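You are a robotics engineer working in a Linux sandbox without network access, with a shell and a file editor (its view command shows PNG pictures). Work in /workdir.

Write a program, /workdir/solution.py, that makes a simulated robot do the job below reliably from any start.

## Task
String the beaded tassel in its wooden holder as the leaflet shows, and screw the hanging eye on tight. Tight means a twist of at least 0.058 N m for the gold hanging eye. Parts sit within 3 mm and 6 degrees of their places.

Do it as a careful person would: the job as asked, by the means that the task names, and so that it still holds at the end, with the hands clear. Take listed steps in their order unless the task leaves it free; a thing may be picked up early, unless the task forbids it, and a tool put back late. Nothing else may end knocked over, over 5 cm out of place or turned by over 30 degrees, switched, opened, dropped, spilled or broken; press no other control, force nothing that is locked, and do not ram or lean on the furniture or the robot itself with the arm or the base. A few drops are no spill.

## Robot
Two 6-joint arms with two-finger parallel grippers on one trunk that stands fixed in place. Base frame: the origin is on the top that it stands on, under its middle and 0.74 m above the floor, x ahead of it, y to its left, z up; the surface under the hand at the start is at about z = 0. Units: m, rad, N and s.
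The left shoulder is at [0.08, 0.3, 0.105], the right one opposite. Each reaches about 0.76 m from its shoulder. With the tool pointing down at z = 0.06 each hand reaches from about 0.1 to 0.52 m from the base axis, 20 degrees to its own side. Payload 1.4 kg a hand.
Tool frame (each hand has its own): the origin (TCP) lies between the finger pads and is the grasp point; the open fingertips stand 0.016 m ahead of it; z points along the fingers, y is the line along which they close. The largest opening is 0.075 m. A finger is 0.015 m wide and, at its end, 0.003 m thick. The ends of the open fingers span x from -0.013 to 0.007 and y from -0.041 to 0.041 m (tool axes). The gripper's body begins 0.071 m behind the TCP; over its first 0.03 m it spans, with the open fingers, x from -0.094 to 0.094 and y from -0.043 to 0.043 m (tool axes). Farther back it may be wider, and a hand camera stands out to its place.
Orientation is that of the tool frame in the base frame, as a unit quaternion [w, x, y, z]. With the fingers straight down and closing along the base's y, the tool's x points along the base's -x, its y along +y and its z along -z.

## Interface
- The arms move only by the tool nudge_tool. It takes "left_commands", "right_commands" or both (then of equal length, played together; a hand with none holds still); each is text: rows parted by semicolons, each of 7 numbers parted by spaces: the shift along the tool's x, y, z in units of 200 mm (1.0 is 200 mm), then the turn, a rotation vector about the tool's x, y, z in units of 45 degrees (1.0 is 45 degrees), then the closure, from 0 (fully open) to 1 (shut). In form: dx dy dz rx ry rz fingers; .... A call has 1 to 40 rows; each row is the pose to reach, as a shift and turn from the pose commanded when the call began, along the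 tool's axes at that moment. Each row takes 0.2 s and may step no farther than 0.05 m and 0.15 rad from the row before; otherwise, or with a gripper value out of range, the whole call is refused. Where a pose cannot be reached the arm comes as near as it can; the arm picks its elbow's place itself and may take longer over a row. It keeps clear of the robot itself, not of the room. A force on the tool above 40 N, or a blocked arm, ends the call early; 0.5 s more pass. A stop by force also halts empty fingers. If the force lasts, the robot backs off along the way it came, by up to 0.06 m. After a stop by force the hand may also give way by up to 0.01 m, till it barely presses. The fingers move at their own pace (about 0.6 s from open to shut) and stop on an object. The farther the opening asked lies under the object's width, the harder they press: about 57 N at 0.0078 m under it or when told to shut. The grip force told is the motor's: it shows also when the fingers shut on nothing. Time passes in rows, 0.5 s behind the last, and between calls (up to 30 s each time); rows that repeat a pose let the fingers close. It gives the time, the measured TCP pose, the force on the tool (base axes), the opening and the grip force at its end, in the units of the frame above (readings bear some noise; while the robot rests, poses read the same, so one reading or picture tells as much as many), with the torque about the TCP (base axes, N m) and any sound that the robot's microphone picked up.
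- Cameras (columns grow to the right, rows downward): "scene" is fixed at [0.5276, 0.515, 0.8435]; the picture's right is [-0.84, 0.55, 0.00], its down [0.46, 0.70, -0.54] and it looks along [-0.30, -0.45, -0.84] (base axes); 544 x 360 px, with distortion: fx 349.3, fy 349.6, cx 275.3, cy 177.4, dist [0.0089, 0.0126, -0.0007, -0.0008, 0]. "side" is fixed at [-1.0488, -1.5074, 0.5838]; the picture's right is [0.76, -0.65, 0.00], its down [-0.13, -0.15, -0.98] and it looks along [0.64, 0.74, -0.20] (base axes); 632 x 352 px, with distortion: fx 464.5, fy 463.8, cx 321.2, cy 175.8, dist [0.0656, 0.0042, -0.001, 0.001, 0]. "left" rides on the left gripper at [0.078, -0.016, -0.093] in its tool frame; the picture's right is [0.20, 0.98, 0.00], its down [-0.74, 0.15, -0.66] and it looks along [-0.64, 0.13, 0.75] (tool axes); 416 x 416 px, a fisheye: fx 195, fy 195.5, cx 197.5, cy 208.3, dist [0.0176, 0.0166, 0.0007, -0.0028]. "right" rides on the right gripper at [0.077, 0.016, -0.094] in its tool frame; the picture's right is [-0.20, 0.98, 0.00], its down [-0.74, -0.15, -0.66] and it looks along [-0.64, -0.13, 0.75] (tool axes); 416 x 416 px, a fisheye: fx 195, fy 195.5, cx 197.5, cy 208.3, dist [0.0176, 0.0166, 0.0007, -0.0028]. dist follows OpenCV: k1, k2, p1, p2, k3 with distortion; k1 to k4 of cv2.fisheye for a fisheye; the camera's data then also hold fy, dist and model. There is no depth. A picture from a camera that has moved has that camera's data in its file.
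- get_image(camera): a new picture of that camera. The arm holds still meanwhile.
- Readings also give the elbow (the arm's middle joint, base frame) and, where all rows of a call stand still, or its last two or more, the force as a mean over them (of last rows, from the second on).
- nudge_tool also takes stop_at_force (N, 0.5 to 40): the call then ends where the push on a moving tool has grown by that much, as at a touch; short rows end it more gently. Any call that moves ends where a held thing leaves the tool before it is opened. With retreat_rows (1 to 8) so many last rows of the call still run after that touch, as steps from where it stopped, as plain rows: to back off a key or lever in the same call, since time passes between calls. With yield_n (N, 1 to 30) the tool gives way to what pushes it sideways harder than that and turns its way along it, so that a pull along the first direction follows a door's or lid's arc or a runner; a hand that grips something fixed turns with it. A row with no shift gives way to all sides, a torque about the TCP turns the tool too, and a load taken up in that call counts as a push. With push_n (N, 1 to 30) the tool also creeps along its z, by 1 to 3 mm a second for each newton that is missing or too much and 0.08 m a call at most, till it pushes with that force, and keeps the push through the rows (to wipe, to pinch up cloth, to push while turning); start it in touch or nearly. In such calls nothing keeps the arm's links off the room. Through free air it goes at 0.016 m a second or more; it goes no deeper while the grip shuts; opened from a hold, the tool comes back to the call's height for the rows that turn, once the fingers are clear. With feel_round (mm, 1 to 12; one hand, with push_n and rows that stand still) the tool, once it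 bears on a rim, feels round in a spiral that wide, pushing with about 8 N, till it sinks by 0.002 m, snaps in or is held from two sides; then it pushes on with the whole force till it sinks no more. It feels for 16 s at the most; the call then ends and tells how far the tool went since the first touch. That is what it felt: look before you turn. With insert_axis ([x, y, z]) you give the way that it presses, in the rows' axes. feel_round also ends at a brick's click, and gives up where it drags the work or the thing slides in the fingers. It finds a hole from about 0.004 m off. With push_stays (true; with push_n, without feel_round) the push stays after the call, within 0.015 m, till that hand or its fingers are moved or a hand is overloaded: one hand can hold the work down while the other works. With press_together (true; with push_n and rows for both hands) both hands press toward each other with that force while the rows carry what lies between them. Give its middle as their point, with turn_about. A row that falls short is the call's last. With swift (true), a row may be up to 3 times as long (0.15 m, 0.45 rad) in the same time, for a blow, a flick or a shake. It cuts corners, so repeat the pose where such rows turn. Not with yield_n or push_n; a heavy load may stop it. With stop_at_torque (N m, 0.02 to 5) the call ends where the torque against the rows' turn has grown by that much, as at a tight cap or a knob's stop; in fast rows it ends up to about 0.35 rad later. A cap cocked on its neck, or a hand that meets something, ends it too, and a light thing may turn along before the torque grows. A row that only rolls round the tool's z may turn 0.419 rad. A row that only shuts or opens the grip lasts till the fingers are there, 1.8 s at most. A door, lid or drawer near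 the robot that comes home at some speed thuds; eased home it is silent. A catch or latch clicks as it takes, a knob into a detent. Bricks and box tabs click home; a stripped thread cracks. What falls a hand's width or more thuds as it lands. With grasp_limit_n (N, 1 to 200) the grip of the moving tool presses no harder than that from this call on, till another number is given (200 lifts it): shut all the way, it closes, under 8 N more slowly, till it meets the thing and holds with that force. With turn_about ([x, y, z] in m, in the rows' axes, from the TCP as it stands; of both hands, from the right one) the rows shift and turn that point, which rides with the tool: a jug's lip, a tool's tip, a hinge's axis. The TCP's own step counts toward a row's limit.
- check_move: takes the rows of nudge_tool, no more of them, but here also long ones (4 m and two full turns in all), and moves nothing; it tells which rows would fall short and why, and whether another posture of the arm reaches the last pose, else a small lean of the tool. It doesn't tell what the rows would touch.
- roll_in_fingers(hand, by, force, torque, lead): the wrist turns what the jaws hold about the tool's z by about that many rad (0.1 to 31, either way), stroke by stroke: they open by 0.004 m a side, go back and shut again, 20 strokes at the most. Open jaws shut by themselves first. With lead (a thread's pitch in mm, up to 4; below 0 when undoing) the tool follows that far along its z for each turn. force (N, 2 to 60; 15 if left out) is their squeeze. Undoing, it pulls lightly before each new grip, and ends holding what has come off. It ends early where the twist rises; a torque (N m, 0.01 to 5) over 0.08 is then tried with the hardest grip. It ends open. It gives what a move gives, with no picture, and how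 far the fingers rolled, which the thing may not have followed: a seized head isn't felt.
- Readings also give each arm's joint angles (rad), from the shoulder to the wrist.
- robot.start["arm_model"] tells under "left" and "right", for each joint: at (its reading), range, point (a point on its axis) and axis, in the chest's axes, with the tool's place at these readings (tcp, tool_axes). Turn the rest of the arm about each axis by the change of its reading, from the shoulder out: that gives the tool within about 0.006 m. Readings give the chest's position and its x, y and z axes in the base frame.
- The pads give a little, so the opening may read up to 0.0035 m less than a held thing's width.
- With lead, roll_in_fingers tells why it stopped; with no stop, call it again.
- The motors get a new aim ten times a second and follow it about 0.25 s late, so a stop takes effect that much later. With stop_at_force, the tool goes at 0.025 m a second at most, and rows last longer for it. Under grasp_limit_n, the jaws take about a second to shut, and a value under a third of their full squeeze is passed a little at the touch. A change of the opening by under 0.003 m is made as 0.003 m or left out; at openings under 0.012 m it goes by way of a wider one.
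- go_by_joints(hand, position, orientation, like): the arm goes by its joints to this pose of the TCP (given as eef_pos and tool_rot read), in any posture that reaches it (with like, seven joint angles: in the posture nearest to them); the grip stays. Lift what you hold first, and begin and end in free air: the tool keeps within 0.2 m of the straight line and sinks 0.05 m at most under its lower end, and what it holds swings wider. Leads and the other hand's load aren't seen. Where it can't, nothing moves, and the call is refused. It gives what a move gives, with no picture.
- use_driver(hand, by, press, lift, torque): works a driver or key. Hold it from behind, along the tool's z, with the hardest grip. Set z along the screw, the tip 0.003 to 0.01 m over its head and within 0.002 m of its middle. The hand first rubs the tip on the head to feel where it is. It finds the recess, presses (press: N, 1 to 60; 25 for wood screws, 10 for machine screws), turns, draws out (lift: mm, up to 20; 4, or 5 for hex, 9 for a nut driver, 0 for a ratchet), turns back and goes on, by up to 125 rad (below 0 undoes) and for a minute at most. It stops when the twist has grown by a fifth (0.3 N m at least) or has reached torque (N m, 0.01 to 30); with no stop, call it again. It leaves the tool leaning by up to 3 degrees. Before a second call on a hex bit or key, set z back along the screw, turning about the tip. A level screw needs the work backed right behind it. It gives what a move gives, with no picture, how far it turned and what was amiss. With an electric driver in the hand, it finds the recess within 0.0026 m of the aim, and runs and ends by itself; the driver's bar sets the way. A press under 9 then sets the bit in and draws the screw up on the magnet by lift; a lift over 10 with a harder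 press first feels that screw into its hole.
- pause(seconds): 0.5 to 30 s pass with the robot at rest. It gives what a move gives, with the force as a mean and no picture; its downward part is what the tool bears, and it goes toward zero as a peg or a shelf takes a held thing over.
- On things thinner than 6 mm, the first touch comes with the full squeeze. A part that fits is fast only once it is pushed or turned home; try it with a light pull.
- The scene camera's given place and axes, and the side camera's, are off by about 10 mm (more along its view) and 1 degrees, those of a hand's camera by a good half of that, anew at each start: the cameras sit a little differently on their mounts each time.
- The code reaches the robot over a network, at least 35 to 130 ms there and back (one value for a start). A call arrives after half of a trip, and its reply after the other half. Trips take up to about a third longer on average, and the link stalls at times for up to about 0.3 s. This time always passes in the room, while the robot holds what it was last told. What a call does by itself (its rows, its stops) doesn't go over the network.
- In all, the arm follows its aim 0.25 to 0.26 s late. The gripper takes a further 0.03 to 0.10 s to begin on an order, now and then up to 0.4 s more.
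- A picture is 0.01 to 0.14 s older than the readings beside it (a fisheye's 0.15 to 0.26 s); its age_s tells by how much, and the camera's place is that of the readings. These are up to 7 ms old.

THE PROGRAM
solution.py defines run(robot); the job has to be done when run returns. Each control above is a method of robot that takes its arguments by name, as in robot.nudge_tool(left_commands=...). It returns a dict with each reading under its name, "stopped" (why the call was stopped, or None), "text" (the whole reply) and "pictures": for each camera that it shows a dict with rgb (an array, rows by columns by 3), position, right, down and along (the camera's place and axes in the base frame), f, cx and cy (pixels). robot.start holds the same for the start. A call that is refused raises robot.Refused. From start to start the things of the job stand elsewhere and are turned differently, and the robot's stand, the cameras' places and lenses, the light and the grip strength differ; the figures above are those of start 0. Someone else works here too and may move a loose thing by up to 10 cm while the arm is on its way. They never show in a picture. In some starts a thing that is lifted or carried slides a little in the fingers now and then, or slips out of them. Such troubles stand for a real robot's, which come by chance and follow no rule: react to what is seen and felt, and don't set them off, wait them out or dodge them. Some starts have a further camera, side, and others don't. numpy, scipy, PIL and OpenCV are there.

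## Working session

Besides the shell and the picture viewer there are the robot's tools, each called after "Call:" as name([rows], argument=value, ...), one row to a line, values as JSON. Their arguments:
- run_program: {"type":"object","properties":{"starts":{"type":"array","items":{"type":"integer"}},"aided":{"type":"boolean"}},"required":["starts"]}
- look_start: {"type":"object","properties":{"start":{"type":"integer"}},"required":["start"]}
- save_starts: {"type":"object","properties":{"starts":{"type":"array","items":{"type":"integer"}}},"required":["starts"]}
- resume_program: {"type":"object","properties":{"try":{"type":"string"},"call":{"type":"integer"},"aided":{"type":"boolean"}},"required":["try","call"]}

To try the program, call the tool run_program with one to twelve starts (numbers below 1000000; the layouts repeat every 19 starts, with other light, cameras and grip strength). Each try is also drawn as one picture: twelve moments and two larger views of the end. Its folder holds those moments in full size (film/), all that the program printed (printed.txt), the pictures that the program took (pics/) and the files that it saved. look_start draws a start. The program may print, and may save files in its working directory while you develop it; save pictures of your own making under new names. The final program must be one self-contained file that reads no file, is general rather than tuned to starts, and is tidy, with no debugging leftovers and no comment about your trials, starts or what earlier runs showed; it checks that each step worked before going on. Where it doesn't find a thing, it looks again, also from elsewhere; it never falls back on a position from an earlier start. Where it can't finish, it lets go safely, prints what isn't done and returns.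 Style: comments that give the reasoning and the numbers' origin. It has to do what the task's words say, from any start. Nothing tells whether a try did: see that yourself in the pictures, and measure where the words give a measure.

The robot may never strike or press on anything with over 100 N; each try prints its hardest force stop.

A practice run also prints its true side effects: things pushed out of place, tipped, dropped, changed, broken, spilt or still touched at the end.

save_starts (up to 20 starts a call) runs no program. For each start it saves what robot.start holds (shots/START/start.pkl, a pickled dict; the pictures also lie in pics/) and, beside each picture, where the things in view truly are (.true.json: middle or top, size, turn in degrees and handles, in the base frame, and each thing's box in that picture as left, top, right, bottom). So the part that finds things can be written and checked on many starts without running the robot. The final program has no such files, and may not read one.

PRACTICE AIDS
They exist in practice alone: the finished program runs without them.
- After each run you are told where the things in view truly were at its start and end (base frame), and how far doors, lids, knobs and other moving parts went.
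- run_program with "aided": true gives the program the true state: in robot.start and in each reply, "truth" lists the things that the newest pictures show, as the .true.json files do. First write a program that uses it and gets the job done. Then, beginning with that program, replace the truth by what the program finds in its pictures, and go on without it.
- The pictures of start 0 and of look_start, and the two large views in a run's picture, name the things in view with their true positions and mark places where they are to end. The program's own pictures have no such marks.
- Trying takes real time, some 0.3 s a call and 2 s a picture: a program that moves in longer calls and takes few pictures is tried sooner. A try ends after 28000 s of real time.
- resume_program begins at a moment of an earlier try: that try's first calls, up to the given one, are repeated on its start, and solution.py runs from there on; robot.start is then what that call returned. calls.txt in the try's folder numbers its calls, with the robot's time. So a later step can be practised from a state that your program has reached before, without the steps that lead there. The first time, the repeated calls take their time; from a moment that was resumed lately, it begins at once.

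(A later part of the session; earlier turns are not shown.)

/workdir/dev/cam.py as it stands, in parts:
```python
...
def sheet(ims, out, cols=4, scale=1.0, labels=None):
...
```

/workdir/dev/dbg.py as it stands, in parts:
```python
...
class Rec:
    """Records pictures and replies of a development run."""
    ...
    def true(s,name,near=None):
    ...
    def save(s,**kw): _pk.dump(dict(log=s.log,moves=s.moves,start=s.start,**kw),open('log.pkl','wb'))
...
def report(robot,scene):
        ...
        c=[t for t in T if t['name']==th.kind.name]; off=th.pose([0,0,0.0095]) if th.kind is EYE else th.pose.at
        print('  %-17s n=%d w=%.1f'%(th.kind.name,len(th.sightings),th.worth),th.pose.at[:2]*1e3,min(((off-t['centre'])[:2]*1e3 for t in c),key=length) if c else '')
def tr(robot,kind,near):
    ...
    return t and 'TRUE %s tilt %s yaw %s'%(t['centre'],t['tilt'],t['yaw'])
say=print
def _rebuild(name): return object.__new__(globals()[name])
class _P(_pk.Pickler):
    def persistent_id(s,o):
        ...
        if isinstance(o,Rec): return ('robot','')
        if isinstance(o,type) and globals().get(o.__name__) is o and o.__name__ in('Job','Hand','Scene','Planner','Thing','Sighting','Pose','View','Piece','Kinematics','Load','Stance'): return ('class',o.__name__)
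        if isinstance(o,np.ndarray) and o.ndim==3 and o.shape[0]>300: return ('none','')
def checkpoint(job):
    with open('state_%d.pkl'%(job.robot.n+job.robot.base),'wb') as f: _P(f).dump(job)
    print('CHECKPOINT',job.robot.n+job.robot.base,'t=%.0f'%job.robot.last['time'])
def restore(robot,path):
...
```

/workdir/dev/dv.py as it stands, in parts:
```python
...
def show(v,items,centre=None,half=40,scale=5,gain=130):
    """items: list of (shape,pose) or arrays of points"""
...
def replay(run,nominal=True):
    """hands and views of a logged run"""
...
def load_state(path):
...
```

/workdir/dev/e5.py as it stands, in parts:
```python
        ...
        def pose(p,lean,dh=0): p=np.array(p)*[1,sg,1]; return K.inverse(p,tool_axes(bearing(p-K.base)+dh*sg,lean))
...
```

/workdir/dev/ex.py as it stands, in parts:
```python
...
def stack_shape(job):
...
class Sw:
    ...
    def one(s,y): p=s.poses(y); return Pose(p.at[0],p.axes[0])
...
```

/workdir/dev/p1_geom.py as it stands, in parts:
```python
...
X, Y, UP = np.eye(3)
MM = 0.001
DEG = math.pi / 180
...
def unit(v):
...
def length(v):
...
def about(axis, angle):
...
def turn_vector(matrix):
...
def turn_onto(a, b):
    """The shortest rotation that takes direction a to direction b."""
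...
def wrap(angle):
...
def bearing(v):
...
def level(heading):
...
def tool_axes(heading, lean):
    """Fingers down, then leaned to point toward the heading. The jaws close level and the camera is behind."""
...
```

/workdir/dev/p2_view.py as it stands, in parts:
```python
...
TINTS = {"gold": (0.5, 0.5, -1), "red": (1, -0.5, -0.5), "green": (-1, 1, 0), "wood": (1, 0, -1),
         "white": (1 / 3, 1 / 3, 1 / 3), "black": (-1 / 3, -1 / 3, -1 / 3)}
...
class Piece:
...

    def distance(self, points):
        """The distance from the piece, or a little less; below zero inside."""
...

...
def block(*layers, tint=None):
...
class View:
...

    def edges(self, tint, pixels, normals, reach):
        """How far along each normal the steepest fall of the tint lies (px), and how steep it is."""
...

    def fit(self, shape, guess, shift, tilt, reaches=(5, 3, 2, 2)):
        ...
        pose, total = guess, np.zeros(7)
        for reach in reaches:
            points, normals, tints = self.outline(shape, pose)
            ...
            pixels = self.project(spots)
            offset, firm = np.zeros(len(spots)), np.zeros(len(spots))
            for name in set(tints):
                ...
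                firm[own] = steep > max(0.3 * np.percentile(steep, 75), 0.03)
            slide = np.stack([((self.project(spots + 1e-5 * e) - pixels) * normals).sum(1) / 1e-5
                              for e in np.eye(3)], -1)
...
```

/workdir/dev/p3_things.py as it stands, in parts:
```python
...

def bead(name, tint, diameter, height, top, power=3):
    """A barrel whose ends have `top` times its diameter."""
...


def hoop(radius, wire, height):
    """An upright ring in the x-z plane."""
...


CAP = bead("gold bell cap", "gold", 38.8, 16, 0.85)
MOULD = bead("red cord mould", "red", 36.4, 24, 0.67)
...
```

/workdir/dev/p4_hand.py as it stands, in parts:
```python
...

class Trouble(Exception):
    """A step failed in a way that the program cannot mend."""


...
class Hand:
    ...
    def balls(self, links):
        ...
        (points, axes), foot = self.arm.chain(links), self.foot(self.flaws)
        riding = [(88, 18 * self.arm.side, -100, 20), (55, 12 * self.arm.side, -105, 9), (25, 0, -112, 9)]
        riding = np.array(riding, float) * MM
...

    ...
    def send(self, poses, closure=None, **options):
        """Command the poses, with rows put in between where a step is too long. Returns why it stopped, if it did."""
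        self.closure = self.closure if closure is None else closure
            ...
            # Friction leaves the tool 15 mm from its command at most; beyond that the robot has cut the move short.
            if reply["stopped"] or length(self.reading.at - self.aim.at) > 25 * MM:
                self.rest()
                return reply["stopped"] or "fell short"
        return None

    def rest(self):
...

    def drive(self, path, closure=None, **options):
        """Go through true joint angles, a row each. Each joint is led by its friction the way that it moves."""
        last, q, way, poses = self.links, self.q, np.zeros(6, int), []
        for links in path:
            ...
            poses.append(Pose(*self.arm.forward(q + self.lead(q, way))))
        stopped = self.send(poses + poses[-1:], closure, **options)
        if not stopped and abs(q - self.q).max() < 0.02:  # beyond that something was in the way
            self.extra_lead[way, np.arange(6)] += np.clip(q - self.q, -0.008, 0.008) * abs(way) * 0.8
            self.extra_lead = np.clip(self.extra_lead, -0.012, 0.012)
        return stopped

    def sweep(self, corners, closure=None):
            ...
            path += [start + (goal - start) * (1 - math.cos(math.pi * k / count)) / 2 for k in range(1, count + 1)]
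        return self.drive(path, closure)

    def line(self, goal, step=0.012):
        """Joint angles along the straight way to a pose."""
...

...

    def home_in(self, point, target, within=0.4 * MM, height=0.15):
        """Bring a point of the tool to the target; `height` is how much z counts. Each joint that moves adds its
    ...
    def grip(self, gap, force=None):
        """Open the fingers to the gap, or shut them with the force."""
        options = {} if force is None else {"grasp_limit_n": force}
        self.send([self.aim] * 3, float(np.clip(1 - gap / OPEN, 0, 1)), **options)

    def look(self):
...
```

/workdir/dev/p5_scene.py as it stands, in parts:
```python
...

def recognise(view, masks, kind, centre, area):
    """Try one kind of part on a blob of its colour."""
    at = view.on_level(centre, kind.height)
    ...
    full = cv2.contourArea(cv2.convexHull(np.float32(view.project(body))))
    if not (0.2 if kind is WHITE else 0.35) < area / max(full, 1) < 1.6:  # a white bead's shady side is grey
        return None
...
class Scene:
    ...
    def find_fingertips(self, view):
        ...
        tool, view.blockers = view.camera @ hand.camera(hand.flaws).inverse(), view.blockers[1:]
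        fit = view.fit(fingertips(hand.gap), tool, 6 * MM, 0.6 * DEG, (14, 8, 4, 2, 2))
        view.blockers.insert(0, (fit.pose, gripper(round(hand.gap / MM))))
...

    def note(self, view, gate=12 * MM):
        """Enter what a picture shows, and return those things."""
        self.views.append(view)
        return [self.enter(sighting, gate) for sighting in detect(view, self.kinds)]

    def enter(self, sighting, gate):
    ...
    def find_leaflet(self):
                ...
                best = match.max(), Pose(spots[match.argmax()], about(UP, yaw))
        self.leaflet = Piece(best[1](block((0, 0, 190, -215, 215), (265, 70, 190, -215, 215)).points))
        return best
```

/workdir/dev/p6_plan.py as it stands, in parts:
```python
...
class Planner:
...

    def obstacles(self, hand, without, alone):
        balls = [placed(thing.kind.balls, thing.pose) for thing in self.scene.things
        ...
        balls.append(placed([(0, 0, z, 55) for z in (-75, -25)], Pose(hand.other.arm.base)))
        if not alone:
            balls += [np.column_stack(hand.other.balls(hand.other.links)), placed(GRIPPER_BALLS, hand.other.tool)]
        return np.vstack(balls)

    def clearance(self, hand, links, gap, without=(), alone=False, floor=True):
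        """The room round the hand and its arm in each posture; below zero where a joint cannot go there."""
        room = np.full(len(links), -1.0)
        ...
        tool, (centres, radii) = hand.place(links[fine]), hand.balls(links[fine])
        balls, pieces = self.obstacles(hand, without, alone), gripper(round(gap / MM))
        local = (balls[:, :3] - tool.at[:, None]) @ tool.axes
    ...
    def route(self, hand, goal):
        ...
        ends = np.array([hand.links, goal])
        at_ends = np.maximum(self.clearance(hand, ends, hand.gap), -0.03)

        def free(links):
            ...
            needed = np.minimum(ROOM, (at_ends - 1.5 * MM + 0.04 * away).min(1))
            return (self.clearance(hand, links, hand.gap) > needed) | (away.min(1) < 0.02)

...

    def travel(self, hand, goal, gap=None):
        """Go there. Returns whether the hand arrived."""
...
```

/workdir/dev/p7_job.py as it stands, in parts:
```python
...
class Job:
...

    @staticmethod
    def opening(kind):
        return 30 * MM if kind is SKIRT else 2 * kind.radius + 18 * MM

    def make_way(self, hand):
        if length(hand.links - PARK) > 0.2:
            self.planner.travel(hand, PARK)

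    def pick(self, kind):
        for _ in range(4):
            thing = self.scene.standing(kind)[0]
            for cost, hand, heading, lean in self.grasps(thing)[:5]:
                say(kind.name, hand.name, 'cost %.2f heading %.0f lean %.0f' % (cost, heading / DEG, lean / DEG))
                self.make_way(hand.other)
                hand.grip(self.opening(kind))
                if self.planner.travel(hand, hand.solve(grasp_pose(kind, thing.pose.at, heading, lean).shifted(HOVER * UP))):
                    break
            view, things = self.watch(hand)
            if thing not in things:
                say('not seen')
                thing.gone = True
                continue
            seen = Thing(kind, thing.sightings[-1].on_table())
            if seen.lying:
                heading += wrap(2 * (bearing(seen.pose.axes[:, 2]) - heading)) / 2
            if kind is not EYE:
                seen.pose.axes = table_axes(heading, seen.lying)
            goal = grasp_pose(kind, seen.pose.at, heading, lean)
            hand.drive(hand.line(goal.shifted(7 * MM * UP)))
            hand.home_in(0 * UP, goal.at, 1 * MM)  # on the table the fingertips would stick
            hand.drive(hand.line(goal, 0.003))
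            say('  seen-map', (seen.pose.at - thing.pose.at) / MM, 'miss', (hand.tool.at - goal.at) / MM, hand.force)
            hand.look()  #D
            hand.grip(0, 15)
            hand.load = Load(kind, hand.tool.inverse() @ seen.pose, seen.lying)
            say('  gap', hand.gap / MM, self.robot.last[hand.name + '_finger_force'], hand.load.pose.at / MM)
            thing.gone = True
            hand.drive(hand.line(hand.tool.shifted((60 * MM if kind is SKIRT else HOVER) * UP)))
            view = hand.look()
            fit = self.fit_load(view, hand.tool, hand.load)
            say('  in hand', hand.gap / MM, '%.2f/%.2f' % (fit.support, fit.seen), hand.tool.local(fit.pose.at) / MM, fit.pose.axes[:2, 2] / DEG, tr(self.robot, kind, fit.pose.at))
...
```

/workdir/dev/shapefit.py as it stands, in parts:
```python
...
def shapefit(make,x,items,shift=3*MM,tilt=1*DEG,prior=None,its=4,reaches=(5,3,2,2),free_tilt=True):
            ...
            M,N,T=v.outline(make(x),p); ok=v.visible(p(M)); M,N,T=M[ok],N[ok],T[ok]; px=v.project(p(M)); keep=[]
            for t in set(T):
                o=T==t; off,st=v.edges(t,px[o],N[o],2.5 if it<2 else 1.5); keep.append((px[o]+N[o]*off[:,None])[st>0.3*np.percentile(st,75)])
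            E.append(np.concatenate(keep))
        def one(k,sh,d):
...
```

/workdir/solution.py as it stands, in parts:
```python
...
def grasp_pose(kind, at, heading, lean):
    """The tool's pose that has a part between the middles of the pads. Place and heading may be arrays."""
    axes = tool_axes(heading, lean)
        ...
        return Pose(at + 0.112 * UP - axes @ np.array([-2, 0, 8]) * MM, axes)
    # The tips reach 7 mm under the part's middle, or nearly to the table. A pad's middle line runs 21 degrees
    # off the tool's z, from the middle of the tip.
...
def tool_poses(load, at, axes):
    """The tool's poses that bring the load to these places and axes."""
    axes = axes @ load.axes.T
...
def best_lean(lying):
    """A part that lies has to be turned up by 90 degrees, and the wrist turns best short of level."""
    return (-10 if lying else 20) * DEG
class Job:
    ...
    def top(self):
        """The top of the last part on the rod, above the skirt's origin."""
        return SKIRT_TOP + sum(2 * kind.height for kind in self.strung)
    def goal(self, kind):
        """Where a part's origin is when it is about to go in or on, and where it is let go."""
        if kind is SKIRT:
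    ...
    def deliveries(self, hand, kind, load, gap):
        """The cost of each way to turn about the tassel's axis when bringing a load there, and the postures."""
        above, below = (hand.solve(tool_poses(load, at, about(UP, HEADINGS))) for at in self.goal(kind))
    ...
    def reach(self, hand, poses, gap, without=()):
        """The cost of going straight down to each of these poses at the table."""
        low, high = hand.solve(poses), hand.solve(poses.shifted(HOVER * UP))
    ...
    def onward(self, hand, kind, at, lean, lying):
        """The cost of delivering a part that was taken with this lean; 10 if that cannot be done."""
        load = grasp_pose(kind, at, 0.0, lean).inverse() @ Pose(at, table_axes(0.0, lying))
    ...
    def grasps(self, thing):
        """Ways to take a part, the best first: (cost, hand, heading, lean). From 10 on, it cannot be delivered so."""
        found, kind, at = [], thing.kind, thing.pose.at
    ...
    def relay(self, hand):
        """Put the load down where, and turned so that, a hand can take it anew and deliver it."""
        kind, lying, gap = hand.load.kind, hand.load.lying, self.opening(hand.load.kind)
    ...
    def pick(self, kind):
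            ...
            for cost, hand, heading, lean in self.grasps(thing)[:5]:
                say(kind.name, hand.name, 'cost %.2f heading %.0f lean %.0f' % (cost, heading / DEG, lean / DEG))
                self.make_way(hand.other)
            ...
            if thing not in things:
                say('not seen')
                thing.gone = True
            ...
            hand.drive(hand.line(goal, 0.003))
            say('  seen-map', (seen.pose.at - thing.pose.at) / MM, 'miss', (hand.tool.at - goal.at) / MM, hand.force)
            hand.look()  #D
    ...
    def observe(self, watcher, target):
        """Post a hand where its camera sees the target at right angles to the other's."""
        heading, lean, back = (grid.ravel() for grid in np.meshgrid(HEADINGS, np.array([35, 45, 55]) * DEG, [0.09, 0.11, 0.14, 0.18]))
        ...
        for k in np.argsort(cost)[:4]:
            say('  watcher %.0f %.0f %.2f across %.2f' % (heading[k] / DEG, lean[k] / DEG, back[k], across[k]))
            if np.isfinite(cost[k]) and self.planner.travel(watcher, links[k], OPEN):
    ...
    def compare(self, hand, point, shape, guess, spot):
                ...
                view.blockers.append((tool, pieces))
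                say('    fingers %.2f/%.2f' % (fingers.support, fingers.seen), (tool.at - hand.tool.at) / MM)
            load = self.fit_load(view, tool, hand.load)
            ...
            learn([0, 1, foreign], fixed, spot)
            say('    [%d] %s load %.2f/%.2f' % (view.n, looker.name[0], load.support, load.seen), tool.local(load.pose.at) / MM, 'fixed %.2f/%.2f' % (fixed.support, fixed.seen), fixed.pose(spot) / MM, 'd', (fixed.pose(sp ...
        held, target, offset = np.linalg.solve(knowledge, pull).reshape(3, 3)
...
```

View /workdir/v/a.png

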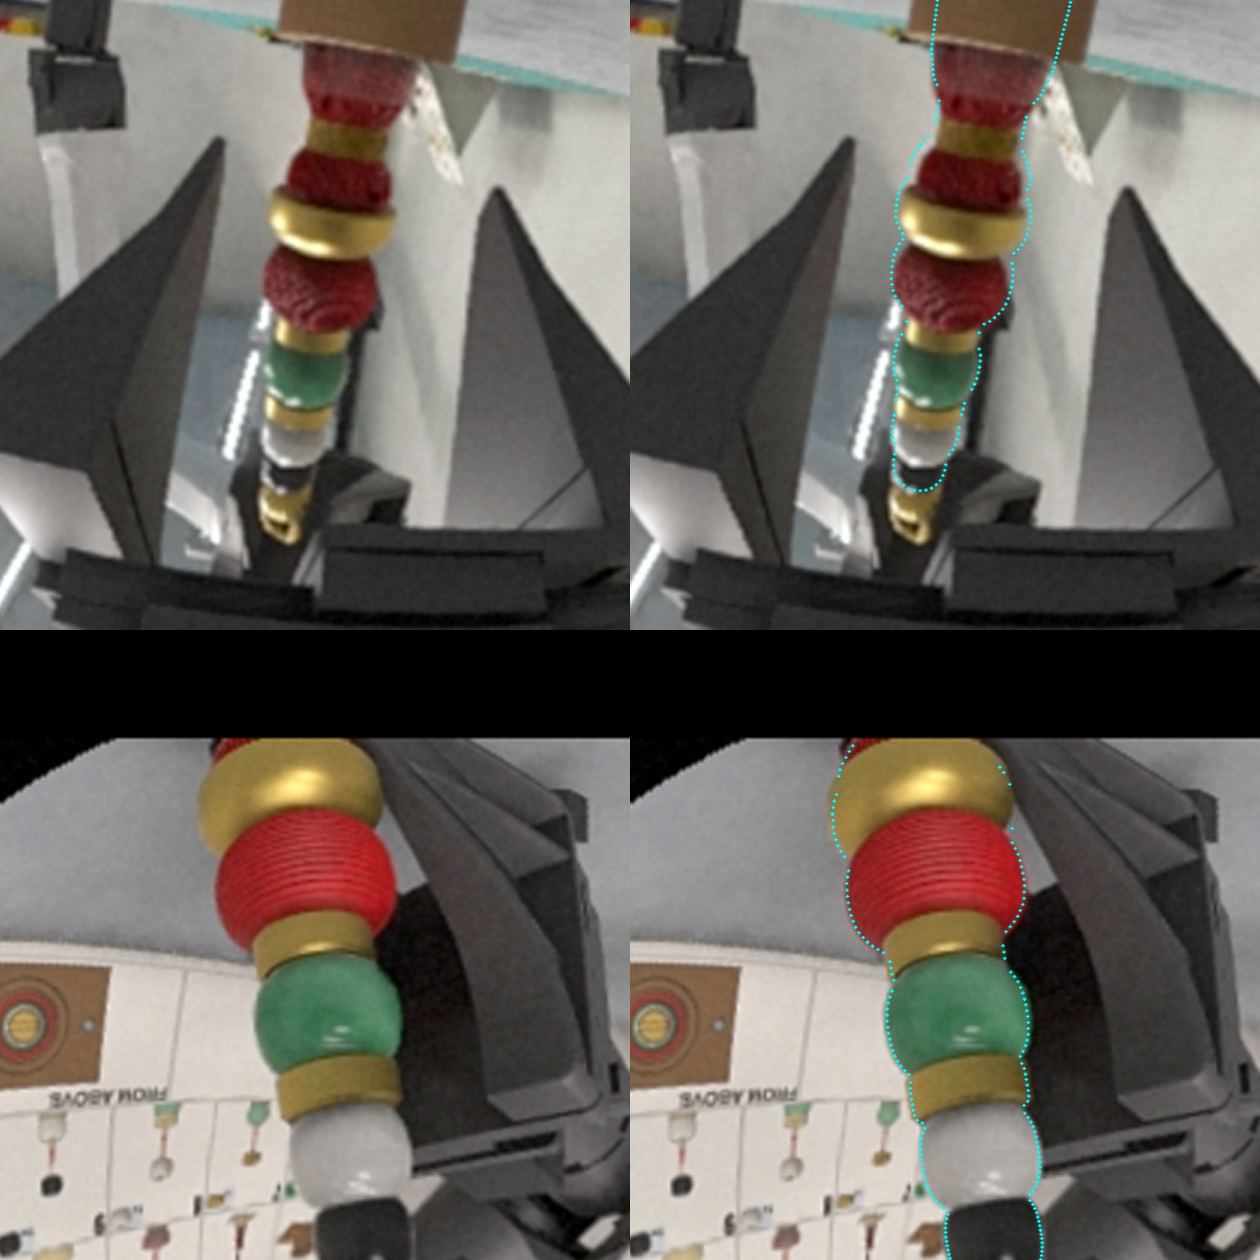

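```bash
cd /workdir/dev; cat > t_g.py <<'EOF'
from shapefit import *
exec(open('ex.py').read())
job=load_state('021/741')
K=[CAP,MOULD,SPACER,GREEN,WHITE,BLACK]
def prof(k,p):
    d,bot,top,s0,pw=p; s=np.sin(np.linspace(-1,1,15)*math.pi/2)
    u=np.where(s<s0,(s0-s)/(1+s0),(s-s0)/(1-s0)); e=np.where(s<s0,bot,top)
    return list(zip(d/2*(1-(1-e)*u**pw),k.height/MM*s))
def make(x):
    x=x.reshape(6,5); z=SKIRT_TOP; sh=[]
    for k in BEADS:
        sh.append(Piece(revolve(prof(k,x[K.index(k)]),count=36).points+(z+k.height)*UP,k.tint)); z+=2*k.height
    return sh
x0=np.array([[38.8,.85,.85,0,3],[36.4,.67,.67,0,3],[23,.88,.88,0,8],[27.8,.71,.71,0,3],[23.2,.75,.75,0,3],[19,.79,.79,0,3]]).ravel()
items=[]
for run in ('024','020','019','016','014'):
    d,H,V=replay(run,nominal=False)
    if run=='014': V=V[-2:]
    for v in V[:12]:
        f=v.fit(make(x0),job.skirt,6*MM,2*DEG,(12,8,6,3,2,2)); print(run,v.n,v.hand.name,'%.2f %.2f'%(f.support,f.seen),f.pose([0,0,.15])*1e3,(v.camera.at-job.skirt.at)*1e3)
        if f.support>.6 and f.seen>.5: items.append([v,f.pose])
items=items[::max(1,len(items)//12)]
x,poses=shapefit(make,x0,items,shift=6*MM,tilt=2*DEG,prior=np.tile([1.5,.15,.15,.3,1.5],6),its=4)
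print(x.reshape(6,5))
pickle.dump(x,open('/tmp/x.pkl','wb'))
EOF
timeout 550 python3 t_g.py 2>&1 | cut -c1-200 | tail -50
```

```text
024 4 left 0.37 1.00 [319.57  36.61 209.46] [ -4.68 173.15  -2.18]
024 8 left 0.57 0.66 [317.6   61.73 193.7 ] [ -9.32 120.78 -21.75]
024 10 left 0.32 0.33 [316.1   54.48 196.13] [ -6.83 122.07 -20.17]
024 13 right 0.77 1.00 [313.41  53.21 200.59] [  20.89 -119.3   136.92]
024 15 right 0.76 0.92 [319.02  51.05 198.66] [-81.42 -87.31 137.37]
024 17 right 0.74 0.92 [318.67  45.98 201.74] [-115.64   14.42  138.66]
020 3 right 0.83 1.00 [321.36  48.26 199.91] [-119.6    19.05  136.67]
020 5 right 0.82 1.00 [320.77  54.45 197.68] [-86.27 -88.62 140.44]
020 7 right 0.75 0.93 [314.53  55.05 199.72] [  23.2  -119.63  140.69]
020 15 right 0.74 0.96 [313.    57.12 198.94] [  18.06 -120.37  141.57]
020 25 right 0.81 1.00 [312.58  55.62 199.73] [  17.69 -121.07  138.6 ]
020 32 right 0.81 1.00 [312.1   55.66 199.68] [  18.35 -120.56  138.27]
020 41 right 0.83 1.00 [313.86  57.6  200.  ] [  18.61 -121.89  140.94]
020 51 right 0.75 1.00 [311.96  57.11 199.74] [  18.73 -120.69  139.5 ]
020 59 right 0.83 1.00 [313.14  57.37 200.78] [  19.36 -121.73  142.37]
020 69 right 0.84 0.94 [313.06  56.15 199.85] [  19.17 -119.3   140.65]
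020 79 right 0.81 1.00 [312.8   57.22 198.99] [  18.18 -122.62  141.05]
020 89 right 0.74 0.99 [311.85  56.39 199.43] [  18.9  -121.23  141.65]
019 17 right 0.75 0.79 [321.21  49.92 202.34] [-101.44   36.2   107.63]
019 24 right 0.78 0.82 [316.77  54.81 198.61] [ -18.02 -109.53  106.94]
016 6 left 0.83 0.15 [322.89  51.3  195.24] [-61.07  26.77 112.26]
016 9 left 0.00 0.00 [317.55  54.41 198.  ] [-60.41  23.9   66.66]
016 12 left 0.69 0.12 [321.97  53.82 196.2 ] [-58.77  22.88 109.94]
016 19 left 0.85 0.33 [328.68  50.39 195.59] [-119.23   37.39  112.29]
016 25 right 0.83 0.46 [317.49  49.69 200.28] [-145.62  -85.    119.2 ]
016 32 right 0.69 0.27 [326.02  58.31 199.46] [-145.36  -82.52   74.09]
016 35 right 0.86 0.41 [318.9   49.13 202.75] [-141.88  -82.33  114.98]
016 40 right 0.82 0.74 [317.98  56.06 198.27] [ -17.95 -113.82  122.24]
016 41 left 0.82 1.00 [322.35  52.72 196.43] [-203.39   45.93  190.1 ]
016 46 right 0.83 0.74 [318.57  56.09 198.65] [ -19.22 -111.13  122.23]
016 47 left 0.85 1.00 [323.52  52.57 195.78] [-203.46   45.36  189.15]
014 77 left 0.81 1.00 [322.42  52.23 195.87] [-125.24   87.71  233.84]
014 78 right 0.86 1.00 [320.39  53.83 195.48] [-160.5  -197.47  200.05]
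  x [38.83  0.86  0.81 -0.41  3.04 36.59  0.6   0.78  0.14  2.59 23.43  0.88  0.87  0.37  7.64 28.37  0.66  0.75  0.06  2.62 23.16  0.75  0.76  0.16  2.64 19.56  0.72  0.82  0.1   2.85] +- [0.06 0.02 
[[38.83  0.86  0.81 -0.41  3.04]
 [36.59  0.6   0.78  0.14  2.59]
 [23.43  0.88  0.87  0.37  7.64]
 [28.37  0.66  0.75  0.06  2.62]
 [23.16  0.75  0.76  0.16  2.64]
 [19.56  0.72  0.82  0.1   2.85]]
```

```bash
cd /workdir/dev; python3 - <<'EOF'
s=open('p2_view.py').read()
a=s.index('    def edges(self, tint'); b=s.index('        for reach in reaches:')
s=s[:a]+'''    @staticmethod
    def fall(change, tints):
        """How much of each outline point's tint there is in a change of colour."""
        fall = (change * np.array([TINTS[tint] for tint in tints])).sum(-1)
        # In shade, or before paper, a white bead is the darker one.
        return np.where(tints == "white", np.hypot(fall, 2 * change @ TINTS["wood"]), fall)

    def edges(self, pixels, normals, tints, reach):
        """How far along each normal the steepest fall of the tint lies (px), and whether it is a real edge."""
        steps = np.arange(-reach - 1, reach + 1.01, 0.5)
        lines = pixels + steps[:, None, None] * normals
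        profile = sum(self.sample(self.image, lines + k * normals[:, ::-1] * (0.8, -0.8)) for k in (-1, 0, 1)) / 3
        fall = self.fall(profile[:-4] - profile[4:], tints)
        top = fall[1:-1].argmax(0) + 1
        before, peak, after = (fall[top + k, np.arange(len(top))] for k in (-1, 0, 1))
        real = (peak > before) & (peak > after) & (peak > 0.03)
        for tint in set(tints):
            real[tints == tint] &= peak[tints == tint] > 0.3 * np.percentile((peak * real)[tints == tint], 75)
        return steps[top + 2] + 0.25 * (before - after) / np.where(real, before - 2 * peak + after, -1), real

    def search(self, shape, guess, spread):
        """The shift across the line of sight, of up to 2.5 spreads, that puts most of the outline on edges."""
        points, normals, tints = self.outline(shape, guess)
        clear = np.flatnonzero(self.visible(guess(points)))
        if len(clear) < 6:
            return np.zeros(3)
        clear = clear[::len(clear) // 150 + 1]
        spots, normals = guess(points[clear]), normals[clear]
        sight = spots.mean(0) - self.camera.at
        steps = np.arange(-2.5 * spread, 2.5 * spread, 1.5 * length(sight) / self.focal[0])
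        shifts = np.stack(np.meshgrid(steps, steps, [0.0]), -1).reshape(-1, 3) @ turn_onto(UP, unit(sight)).T
        pixels = self.project(spots + shifts[:, None])
        change = self.sample(self.image, pixels - 1.5 * normals) - self.sample(self.image, pixels + 1.5 * normals)
        score = np.tanh(self.fall(change, tints[clear]) / 0.3).mean(1)
        return shifts[(score * (1 - 0.03 * (length(shifts) / spread) ** 2)).argmax()]

    def fit(self, shape, guess, shift, tilt, reaches=None):
        """Lay a thing's outline on the picture's edges. shift and tilt: how far the guess may be off, per axis.
        reaches: how far (px) each round looks for edges; without them a search comes first."""
        # A seventh unknown lets blur widen or narrow the whole outline by a fifth of a pixel or so.
        prior = np.diag(np.concatenate([np.ones(3) * shift, np.ones(3) * tilt, [0.2]]) ** -2.0)
        total = np.zeros(7)
        if reaches is None:
            total[:3], reaches = self.search(shape, guess, np.max(shift)), (5, 4, 3, 2, 2)
        pose = guess.shifted(total[:3])
'''+s[b:]
a=s.index('            offset, firm = np.zeros(len(spots))'); b=s.index('            slide = np.stack')
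s=s[:a]+'            offset, firm = self.edges(pixels, normals, tints, reach)\n'+s[b:]
open('p2_view.py','w').write(s)
s=open('shapefit.py').read()
a=s.index('            for t in set(T):'); b=s.index('            E.append')
s=s[:a]+"            off,st=v.edges(px,N,T,2.5 if it<2 else 1.5); keep.append((px+N*off[:,None])[st])\n"+s[b:]
open('shapefit.py','w').write(s)
EOF
cat > t_h.py <<'EOF'
from shapefit import *
exec(open('ex.py').read())
job=load_state('021/741'); ims=[]
for run in ('024','023'):
  d,H,V=replay(run,nominal=False)
  for v in V[:3]:
    sh=stack_shape(job); t=time.time()
    sh=[Piece(p.points-0.1*UP,p.tint) for p in sh]; g=job.skirt.shifted(0.1*UP)
    f=v.fit(sh,g,7*MM,2.5*DEG); print(v.n,v.hand.name,'%.2f %.2f'%(f.support,f.seen),f.pose([0,0,0.05])*1e3,f.pose.axes[:2,2]/DEG,time.time()-t)
    ims.append(show(v,[(sh,g),(sh,f.pose)],centre=f.pose.at,half=70,scale=3))
sheet(ims,'/workdir/v/a.png',cols=3)
EOF
python3 t_h.py
```

```text
4 left 0.54 1.00 [317.71  49.54 197.89] [ 0.19 -1.53] 0.05474352836608887
8 left 0.60 0.67 [316.87  63.55 193.74] [-0.79  5.34] 0.060236215591430664
10 left 0.24 0.43 [322.84  43.38 212.05] [3.58 1.52] 0.04962635040283203
4 left 0.56 1.00 [317.4   49.19 197.43] [ 0.27 -2.25] 0.05187869071960449
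7 left 0.58 0.68 [316.23  62.36 194.67] [-1.21  4.66] 0.05975532531738281
9 left 0.58 0.19 [320.18  63.7  209.91] [ 0.07 -0.17] 0.04511308670043945
```

View /workdir/v/a.png

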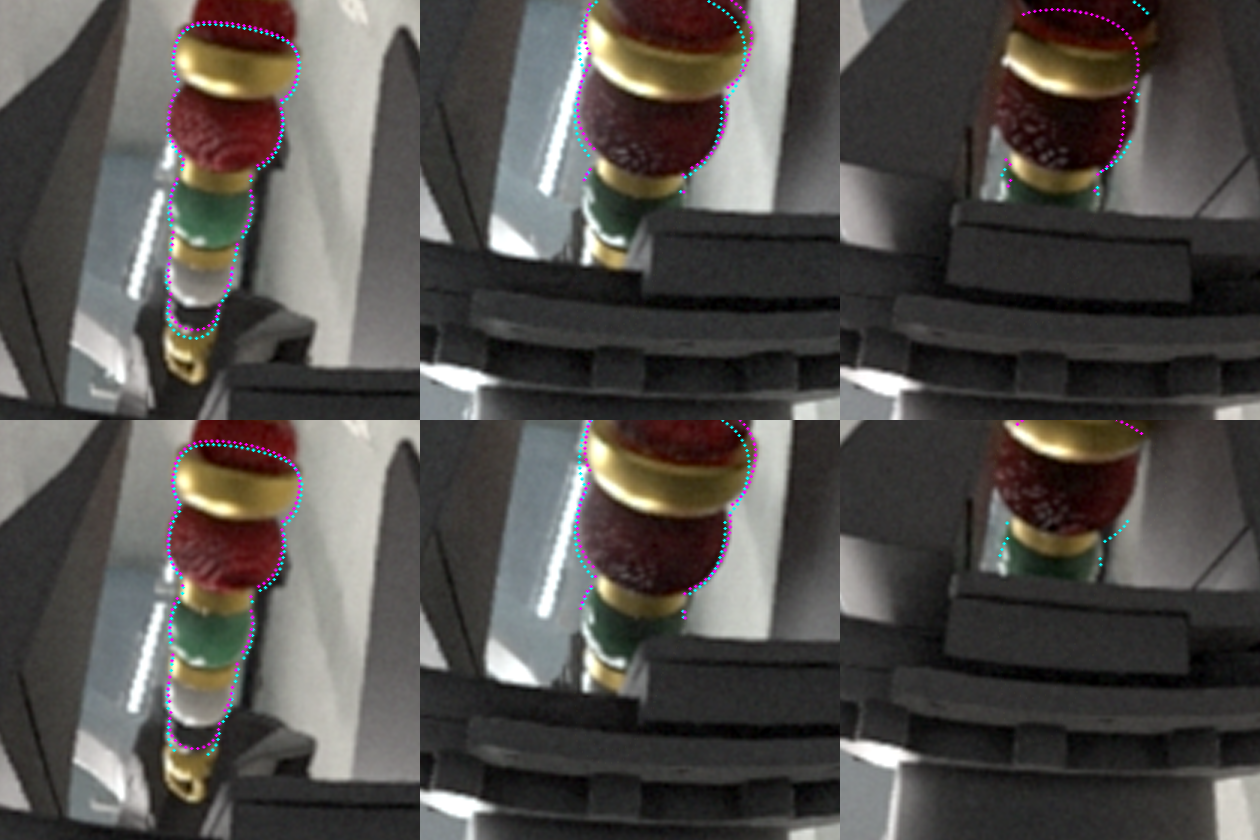

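```bash
cd /workdir/dev; cp -r /workdir/dev /workdir/dev_ctx3; python3 - <<'EOF'
import re
def sub(f,a,b,n=1):
    s=open(f).read(); assert a in s,(f,a); open(f,'w').write(s.replace(a,b) if n==0 else s.replace(a,b,n))
# ---- parts
s=open('p3_things.py').read()
a=s.index('def bead('); b=s.index('def hoop')
s=s[:a]+'''def bead(name, tint, diameter, height, foot, top, belly=0.0, power=2.7):
    """A barrel whose ends have `foot` and `top` times its diameter, widest at `belly` (-1 to 1) of its height."""
    along = np.sin(np.linspace(-1, 1, 13) * math.pi / 2)
    taper = np.where(along < belly, (1 - foot) * abs((along - belly) / (1 + belly)) ** power,
                     (1 - top) * abs((along - belly) / (1 - belly)) ** power)
    shape = [revolve(zip(diameter / 2 * (1 - taper), height / 2 * along), tint)]
    return Kind(name, tint, diameter / 2 * MM, height / 2 * MM, shape, [(0, 0, 0, diameter / 2)])


'''+s[b:]
a=s.index('CAP = bead'); b=s.index('BEADS = ')
s=s[:a]+'''CAP = bead("gold bell cap", "gold", 38.8, 16, 0.86, 0.79, belly=-0.4)
MOULD = bead("red cord mould", "red", 36.5, 24, 0.68, 0.68)
SPACER = bead("gold spacer ring", "gold", 23.3, 9, 0.88, 0.88, power=8)
GREEN = bead("green bead", "green", 28.2, 21, 0.71, 0.71)
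WHITE = bead("white bead", "white", 23.2, 18, 0.75, 0.75)
BLACK = bead("black bead", "black", 19.4, 15, 0.77, 0.77)
'''+s[b:]
open('p3_things.py','w').write(s)
# ---- hand
sub('p4_hand.py','''class Trouble(Exception):
    """A step failed in a way that the program cannot mend."""
''','''class Setback(Exception):
    """A step failed. It may work at another try."""


class Dropped(Setback):
    """The load has left the fingers."""
''')
sub('p4_hand.py','(88, 18 * self.arm.side, -100, 20)','(85, 17 * self.arm.side, -102, 17)')
sub('p4_hand.py','''is too long. Returns why it stopped, if it did."""''','''is too long."""''')
sub('p4_hand.py','''            if reply["stopped"] or length(self.reading.at - self.aim.at) > 25 * MM:
                self.rest()
                return reply["stopped"] or "fell short"
        return None
''','''            stopped = reply["stopped"] or length(self.reading.at - self.aim.at) > 25 * MM and "it fell short"
            if stopped:
                self.rest()
            if self.load and self.gap < 0.5 * self.load.width:
                kind, self.load = self.load.kind, None
                raise Dropped(f"the {kind.name} slipped out of the {self.name} hand")
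            if stopped:
                raise Setback(f"the {self.name} arm stopped: {stopped}")
''')
sub('p4_hand.py','''        last, q, way, poses = self.links''','''        if np.isnan(path).any():
            raise Setback(f"the {self.name} arm is too short for that")
        last, q, way, poses = self.links''')
sub('p4_hand.py','''        stopped = self.send(poses + poses[-1:], closure, **options)
        if not stopped and abs(q - self.q).max() < 0.02:  # beyond that something was in the way
''','''        self.send(poses + poses[-1:], closure)
        if free and abs(q - self.q).max() < 0.02:  # beyond that something was in the way
''')
sub('p4_hand.py','def drive(self, path, closure=None, **options):','def drive(self, path, closure=None, free=True):')
sub('p4_hand.py','''Each joint is led by its friction the way that it moves."""''','''Each joint is led by its friction the way that it moves.
        Where the hand moves `free` of any touch, what it misses its goal by tells more about that friction."""''')
sub('p4_hand.py','''0.012, 0.012)
        return stopped
''','''0.012, 0.012)
''')
sub('p4_hand.py','        return self.drive(path, closure)','        self.drive(path, closure)')
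s=open('p4_hand.py').read()
a=s.index('    def line(self'); b=s.index('    def home_in')
s=s[:a]+'''    def move(self, goal, step=0.012, free=True):
        """Go straight to a pose. Returns by how much the hand is short of it."""
        start = self.tool
        shift, spin = goal.at - start.at, turn_vector(goal.axes @ start.axes.T)
        count = int(max(length(shift), length(spin) * 0.15) / step) + 1
        share = np.arange(1, count + 1)[:, None] / count
        self.drive(self.solve(Pose(start.at + share * shift, turn(share * spin) @ start.axes)), free=free)
        return goal.at - self.tool.at

    def shift(self, way, step=0.012, free=True):
        return self.move(self.tool.shifted(way), step, free)

    def back_off(self, distance, rise):
        """Draw the open fingers back from round the tassel."""
        self.shift(rise * UP - distance * unit(np.cross(self.tool.axes[:, 1], UP)))

'''+s[b:]
s=s.replace('''        options = {} if force is None else {"grasp_limit_n": force}
''','''        options = {} if force is None else {"grasp_limit_n": force}
        self.load = self.load if force else None
''')
open('p4_hand.py','w').write(s)
# ---- planner
sub('p6_plan.py','''    def obstacles(self, hand, without, alone):''','''    def obstacles(self, hand, without, other):''')
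sub('p6_plan.py','''        if not alone:
            balls += [np.column_stack(hand.other.balls(hand.other.links)), placed(GRIPPER_BALLS, hand.other.tool)]''','''        if other is not None:
            balls += [np.column_stack(hand.other.balls(other)), placed(GRIPPER_BALLS, hand.other.place(other))]''')
sub('p6_plan.py','''    def clearance(self, hand, links, gap, without=(), alone=False, floor=True):
        """The room round the hand and its arm in each posture; below zero where a joint cannot go there."""''','''    def clearance(self, hand, links, gap, without=(), other=None, floor=True):
        """The room round the hand and its arm in each posture; below zero where a joint cannot go there.
        The other arm counts if its posture is given."""''')
sub('p6_plan.py','self.obstacles(hand, without, alone)','self.obstacles(hand, without, other)')
sub('p6_plan.py','self.clearance(hand, ends, hand.gap), -0.03)','self.clearance(hand, ends, hand.gap, other=hand.other.links), -0.03)')
sub('p6_plan.py','(self.clearance(hand, links, hand.gap) > needed)','(self.clearance(hand, links, hand.gap, other=hand.other.links) > needed)')
s=open('p6_plan.py').read()
a=s.index('    def travel(')
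s=s[:a]+'''    def travel(self, hand, goals, cost=(0,), tries=5):
        """Go to the cheapest of these postures that can be got to, and return its number; None if there is none."""
        for k in np.argsort(cost)[:tries]:
            corners = self.route(hand, goals[k]) if np.isfinite(cost[k]) else None
            say('   no route', hand.name, k, cost[k]) if corners is None and np.isfinite(cost[k]) else None  #D
            if corners:
                try:
                    hand.sweep(corners)
                    return k
                except Dropped:
                    raise
                except Setback as setback:
                    print(setback)
        return None


'''
open('p6_plan.py','w').write(s)
# ---- scene
sub('p5_scene.py','fit = view.fit(fingertips(hand.gap), tool, 6 * MM, 0.6 * DEG, (14, 8, 4, 2, 2))','fit = view.fit(fingertips(hand.gap), tool, 6 * MM, 0.6 * DEG, (14, 8, 4, 2, 2))')
sub('p5_scene.py','def recognise(view, masks, kind, centre, area):\n    """Try one kind of part on a blob of its colour."""','def recognise(view, masks, kind, centre, area=None):\n    """Try one kind of part on a blob of its colour, or without an area where the part is expected."""')
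sub('p5_scene.py','    if not (0.2 if kind is WHITE else 0.35) < area / max(full, 1) < 1.6:  # a white bead\'s shady side is grey','    if area and not (0.2 if kind is WHITE else 0.35) < area / max(full, 1) < 1.6:  # white is grey on its shady side')
sub('p5_scene.py','''    def note(self, view, gate=12 * MM):
        """Enter what a picture shows, and return those things."""
        self.views.append(view)
        return [self.enter(sighting, gate) for sighting in detect(view, self.kinds)]
''','''    def note(self, view, gate=12 * MM, expected=None):
        """Enter what a picture shows, and return those things."""
        self.views.append(view)
        things = [self.enter(sighting, gate) for sighting in detect(view, self.kinds)]
        if expected and expected not in things:  # in the gripper's shadow its colour may not stand out
            sighting = recognise(view, colour_masks(view), expected.kind, view.project(expected.pose.at))
            things += [self.enter(sighting, gate)] if sighting else []
        return things
''')
sub('p5_scene.py','''        self.leaflet = Piece(best[1](block((0, 0, 190, -215, 215), (265, 70, 190, -215, 215)).points))
        return best
''','''        self.leaflet = Piece(best[1](block((0, 0, 190, -215, 215), (265, 70, 190, -215, 215)).points))
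''')
EOF
cat > p7_job.py <<'EOF'
# ---------------------------------------------------------------- taking parts from the table

# Postures (degrees) that keep the whole hand above the skirt's rod. Between them, the two hand cameras see each
# place within reach twice, and every joint turns, which the calibration needs.
SURVEY = np.array([[-30, -15, 85, 80, 90, 50], [-10, -15, 85, 80, 105, -40], [20, -10, 85, 80, 105, -100],
                   [40, -20, 90, 80, 90, 0], [50, -20, 90, 80, 75, 50], [20, -5, 80, 80, 75, 100]]) * DEG
PARK = np.array([-10, -20, 85, 75, 90, 0]) * DEG
HOVER = 45 * MM
HEADINGS = np.arange(-180, 180, 10) * DEG
GRIP = 15  # N: ample for parts of some tens of grams


@dataclass
class Load:
    kind: Kind
    pose: Pose  # in the tool's axes
    lying: bool  # how it was on the table
    width: float  # the gap that it leaves between the fingers


def grid(*axes):
    return (values.ravel() for values in np.meshgrid(*axes))


def grasp_pose(kind, at, heading, lean):
    """The tool's pose that has a part between the middles of the pads. Place and heading may be arrays."""
    axes = tool_axes(heading, lean)
    if kind is SKIRT:
        return Pose(at + 0.112 * UP - axes @ np.array([-2, 0, 8]) * MM, axes)
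    # The tips reach 7 mm under the part's middle, or nearly to the table. A pad's middle line runs 21 degrees
    # off the tool's z, from the middle of the tip.
    under = min(7 * MM, at[..., 2].min() - 0.7 * MM)
    corner = 5.4 * MM * abs(math.sin(lean))
    back = (under - corner) / math.cos(lean - 21 * DEG) * np.array([math.sin(21 * DEG), 0, math.cos(21 * DEG)])
    return Pose(at - axes @ (np.array([0.6, 0, 16]) * MM - back), axes)


def tool_poses(load, at, axes):
    """The tool's poses that bring the load to these places and axes."""
    axes = axes @ load.axes.T
    return Pose(at - axes @ load.at, axes)


def table_axes(heading, lying):
    return about(UP, heading) @ (LYING if lying else np.eye(3))


def best_lean(lying):
    """A part that lies has to be turned up by 90 degrees, and the wrist turns best short of level."""
    return (-10 if lying else 20) * DEG


def opening(kind):
    return 30 * MM if kind is SKIRT else 2 * kind.radius + 18 * MM


def run_ahead(free):
    """For each heading, for how many steps clockwise from it the way is free."""
    return np.cumprod([np.roll(free, k) for k in range(13)], axis=0).sum(0) - 1


class Job:
    def __init__(self, robot):
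        self.robot = robot  #D
        self.hands = left, right = Hand(robot, "left"), Hand(robot, "right")
        left.other, right.other = right, left
        self.scene = Scene(self.hands)
        self.planner = Planner(self.scene)
        self.holder = self.skirt = None
        self.strung = []

    def survey(self):
        for hand in self.hands:
            # Straight up first, as the skirt may stand close by. Higher up the wrist has to lean outward.
            start = hand.tool
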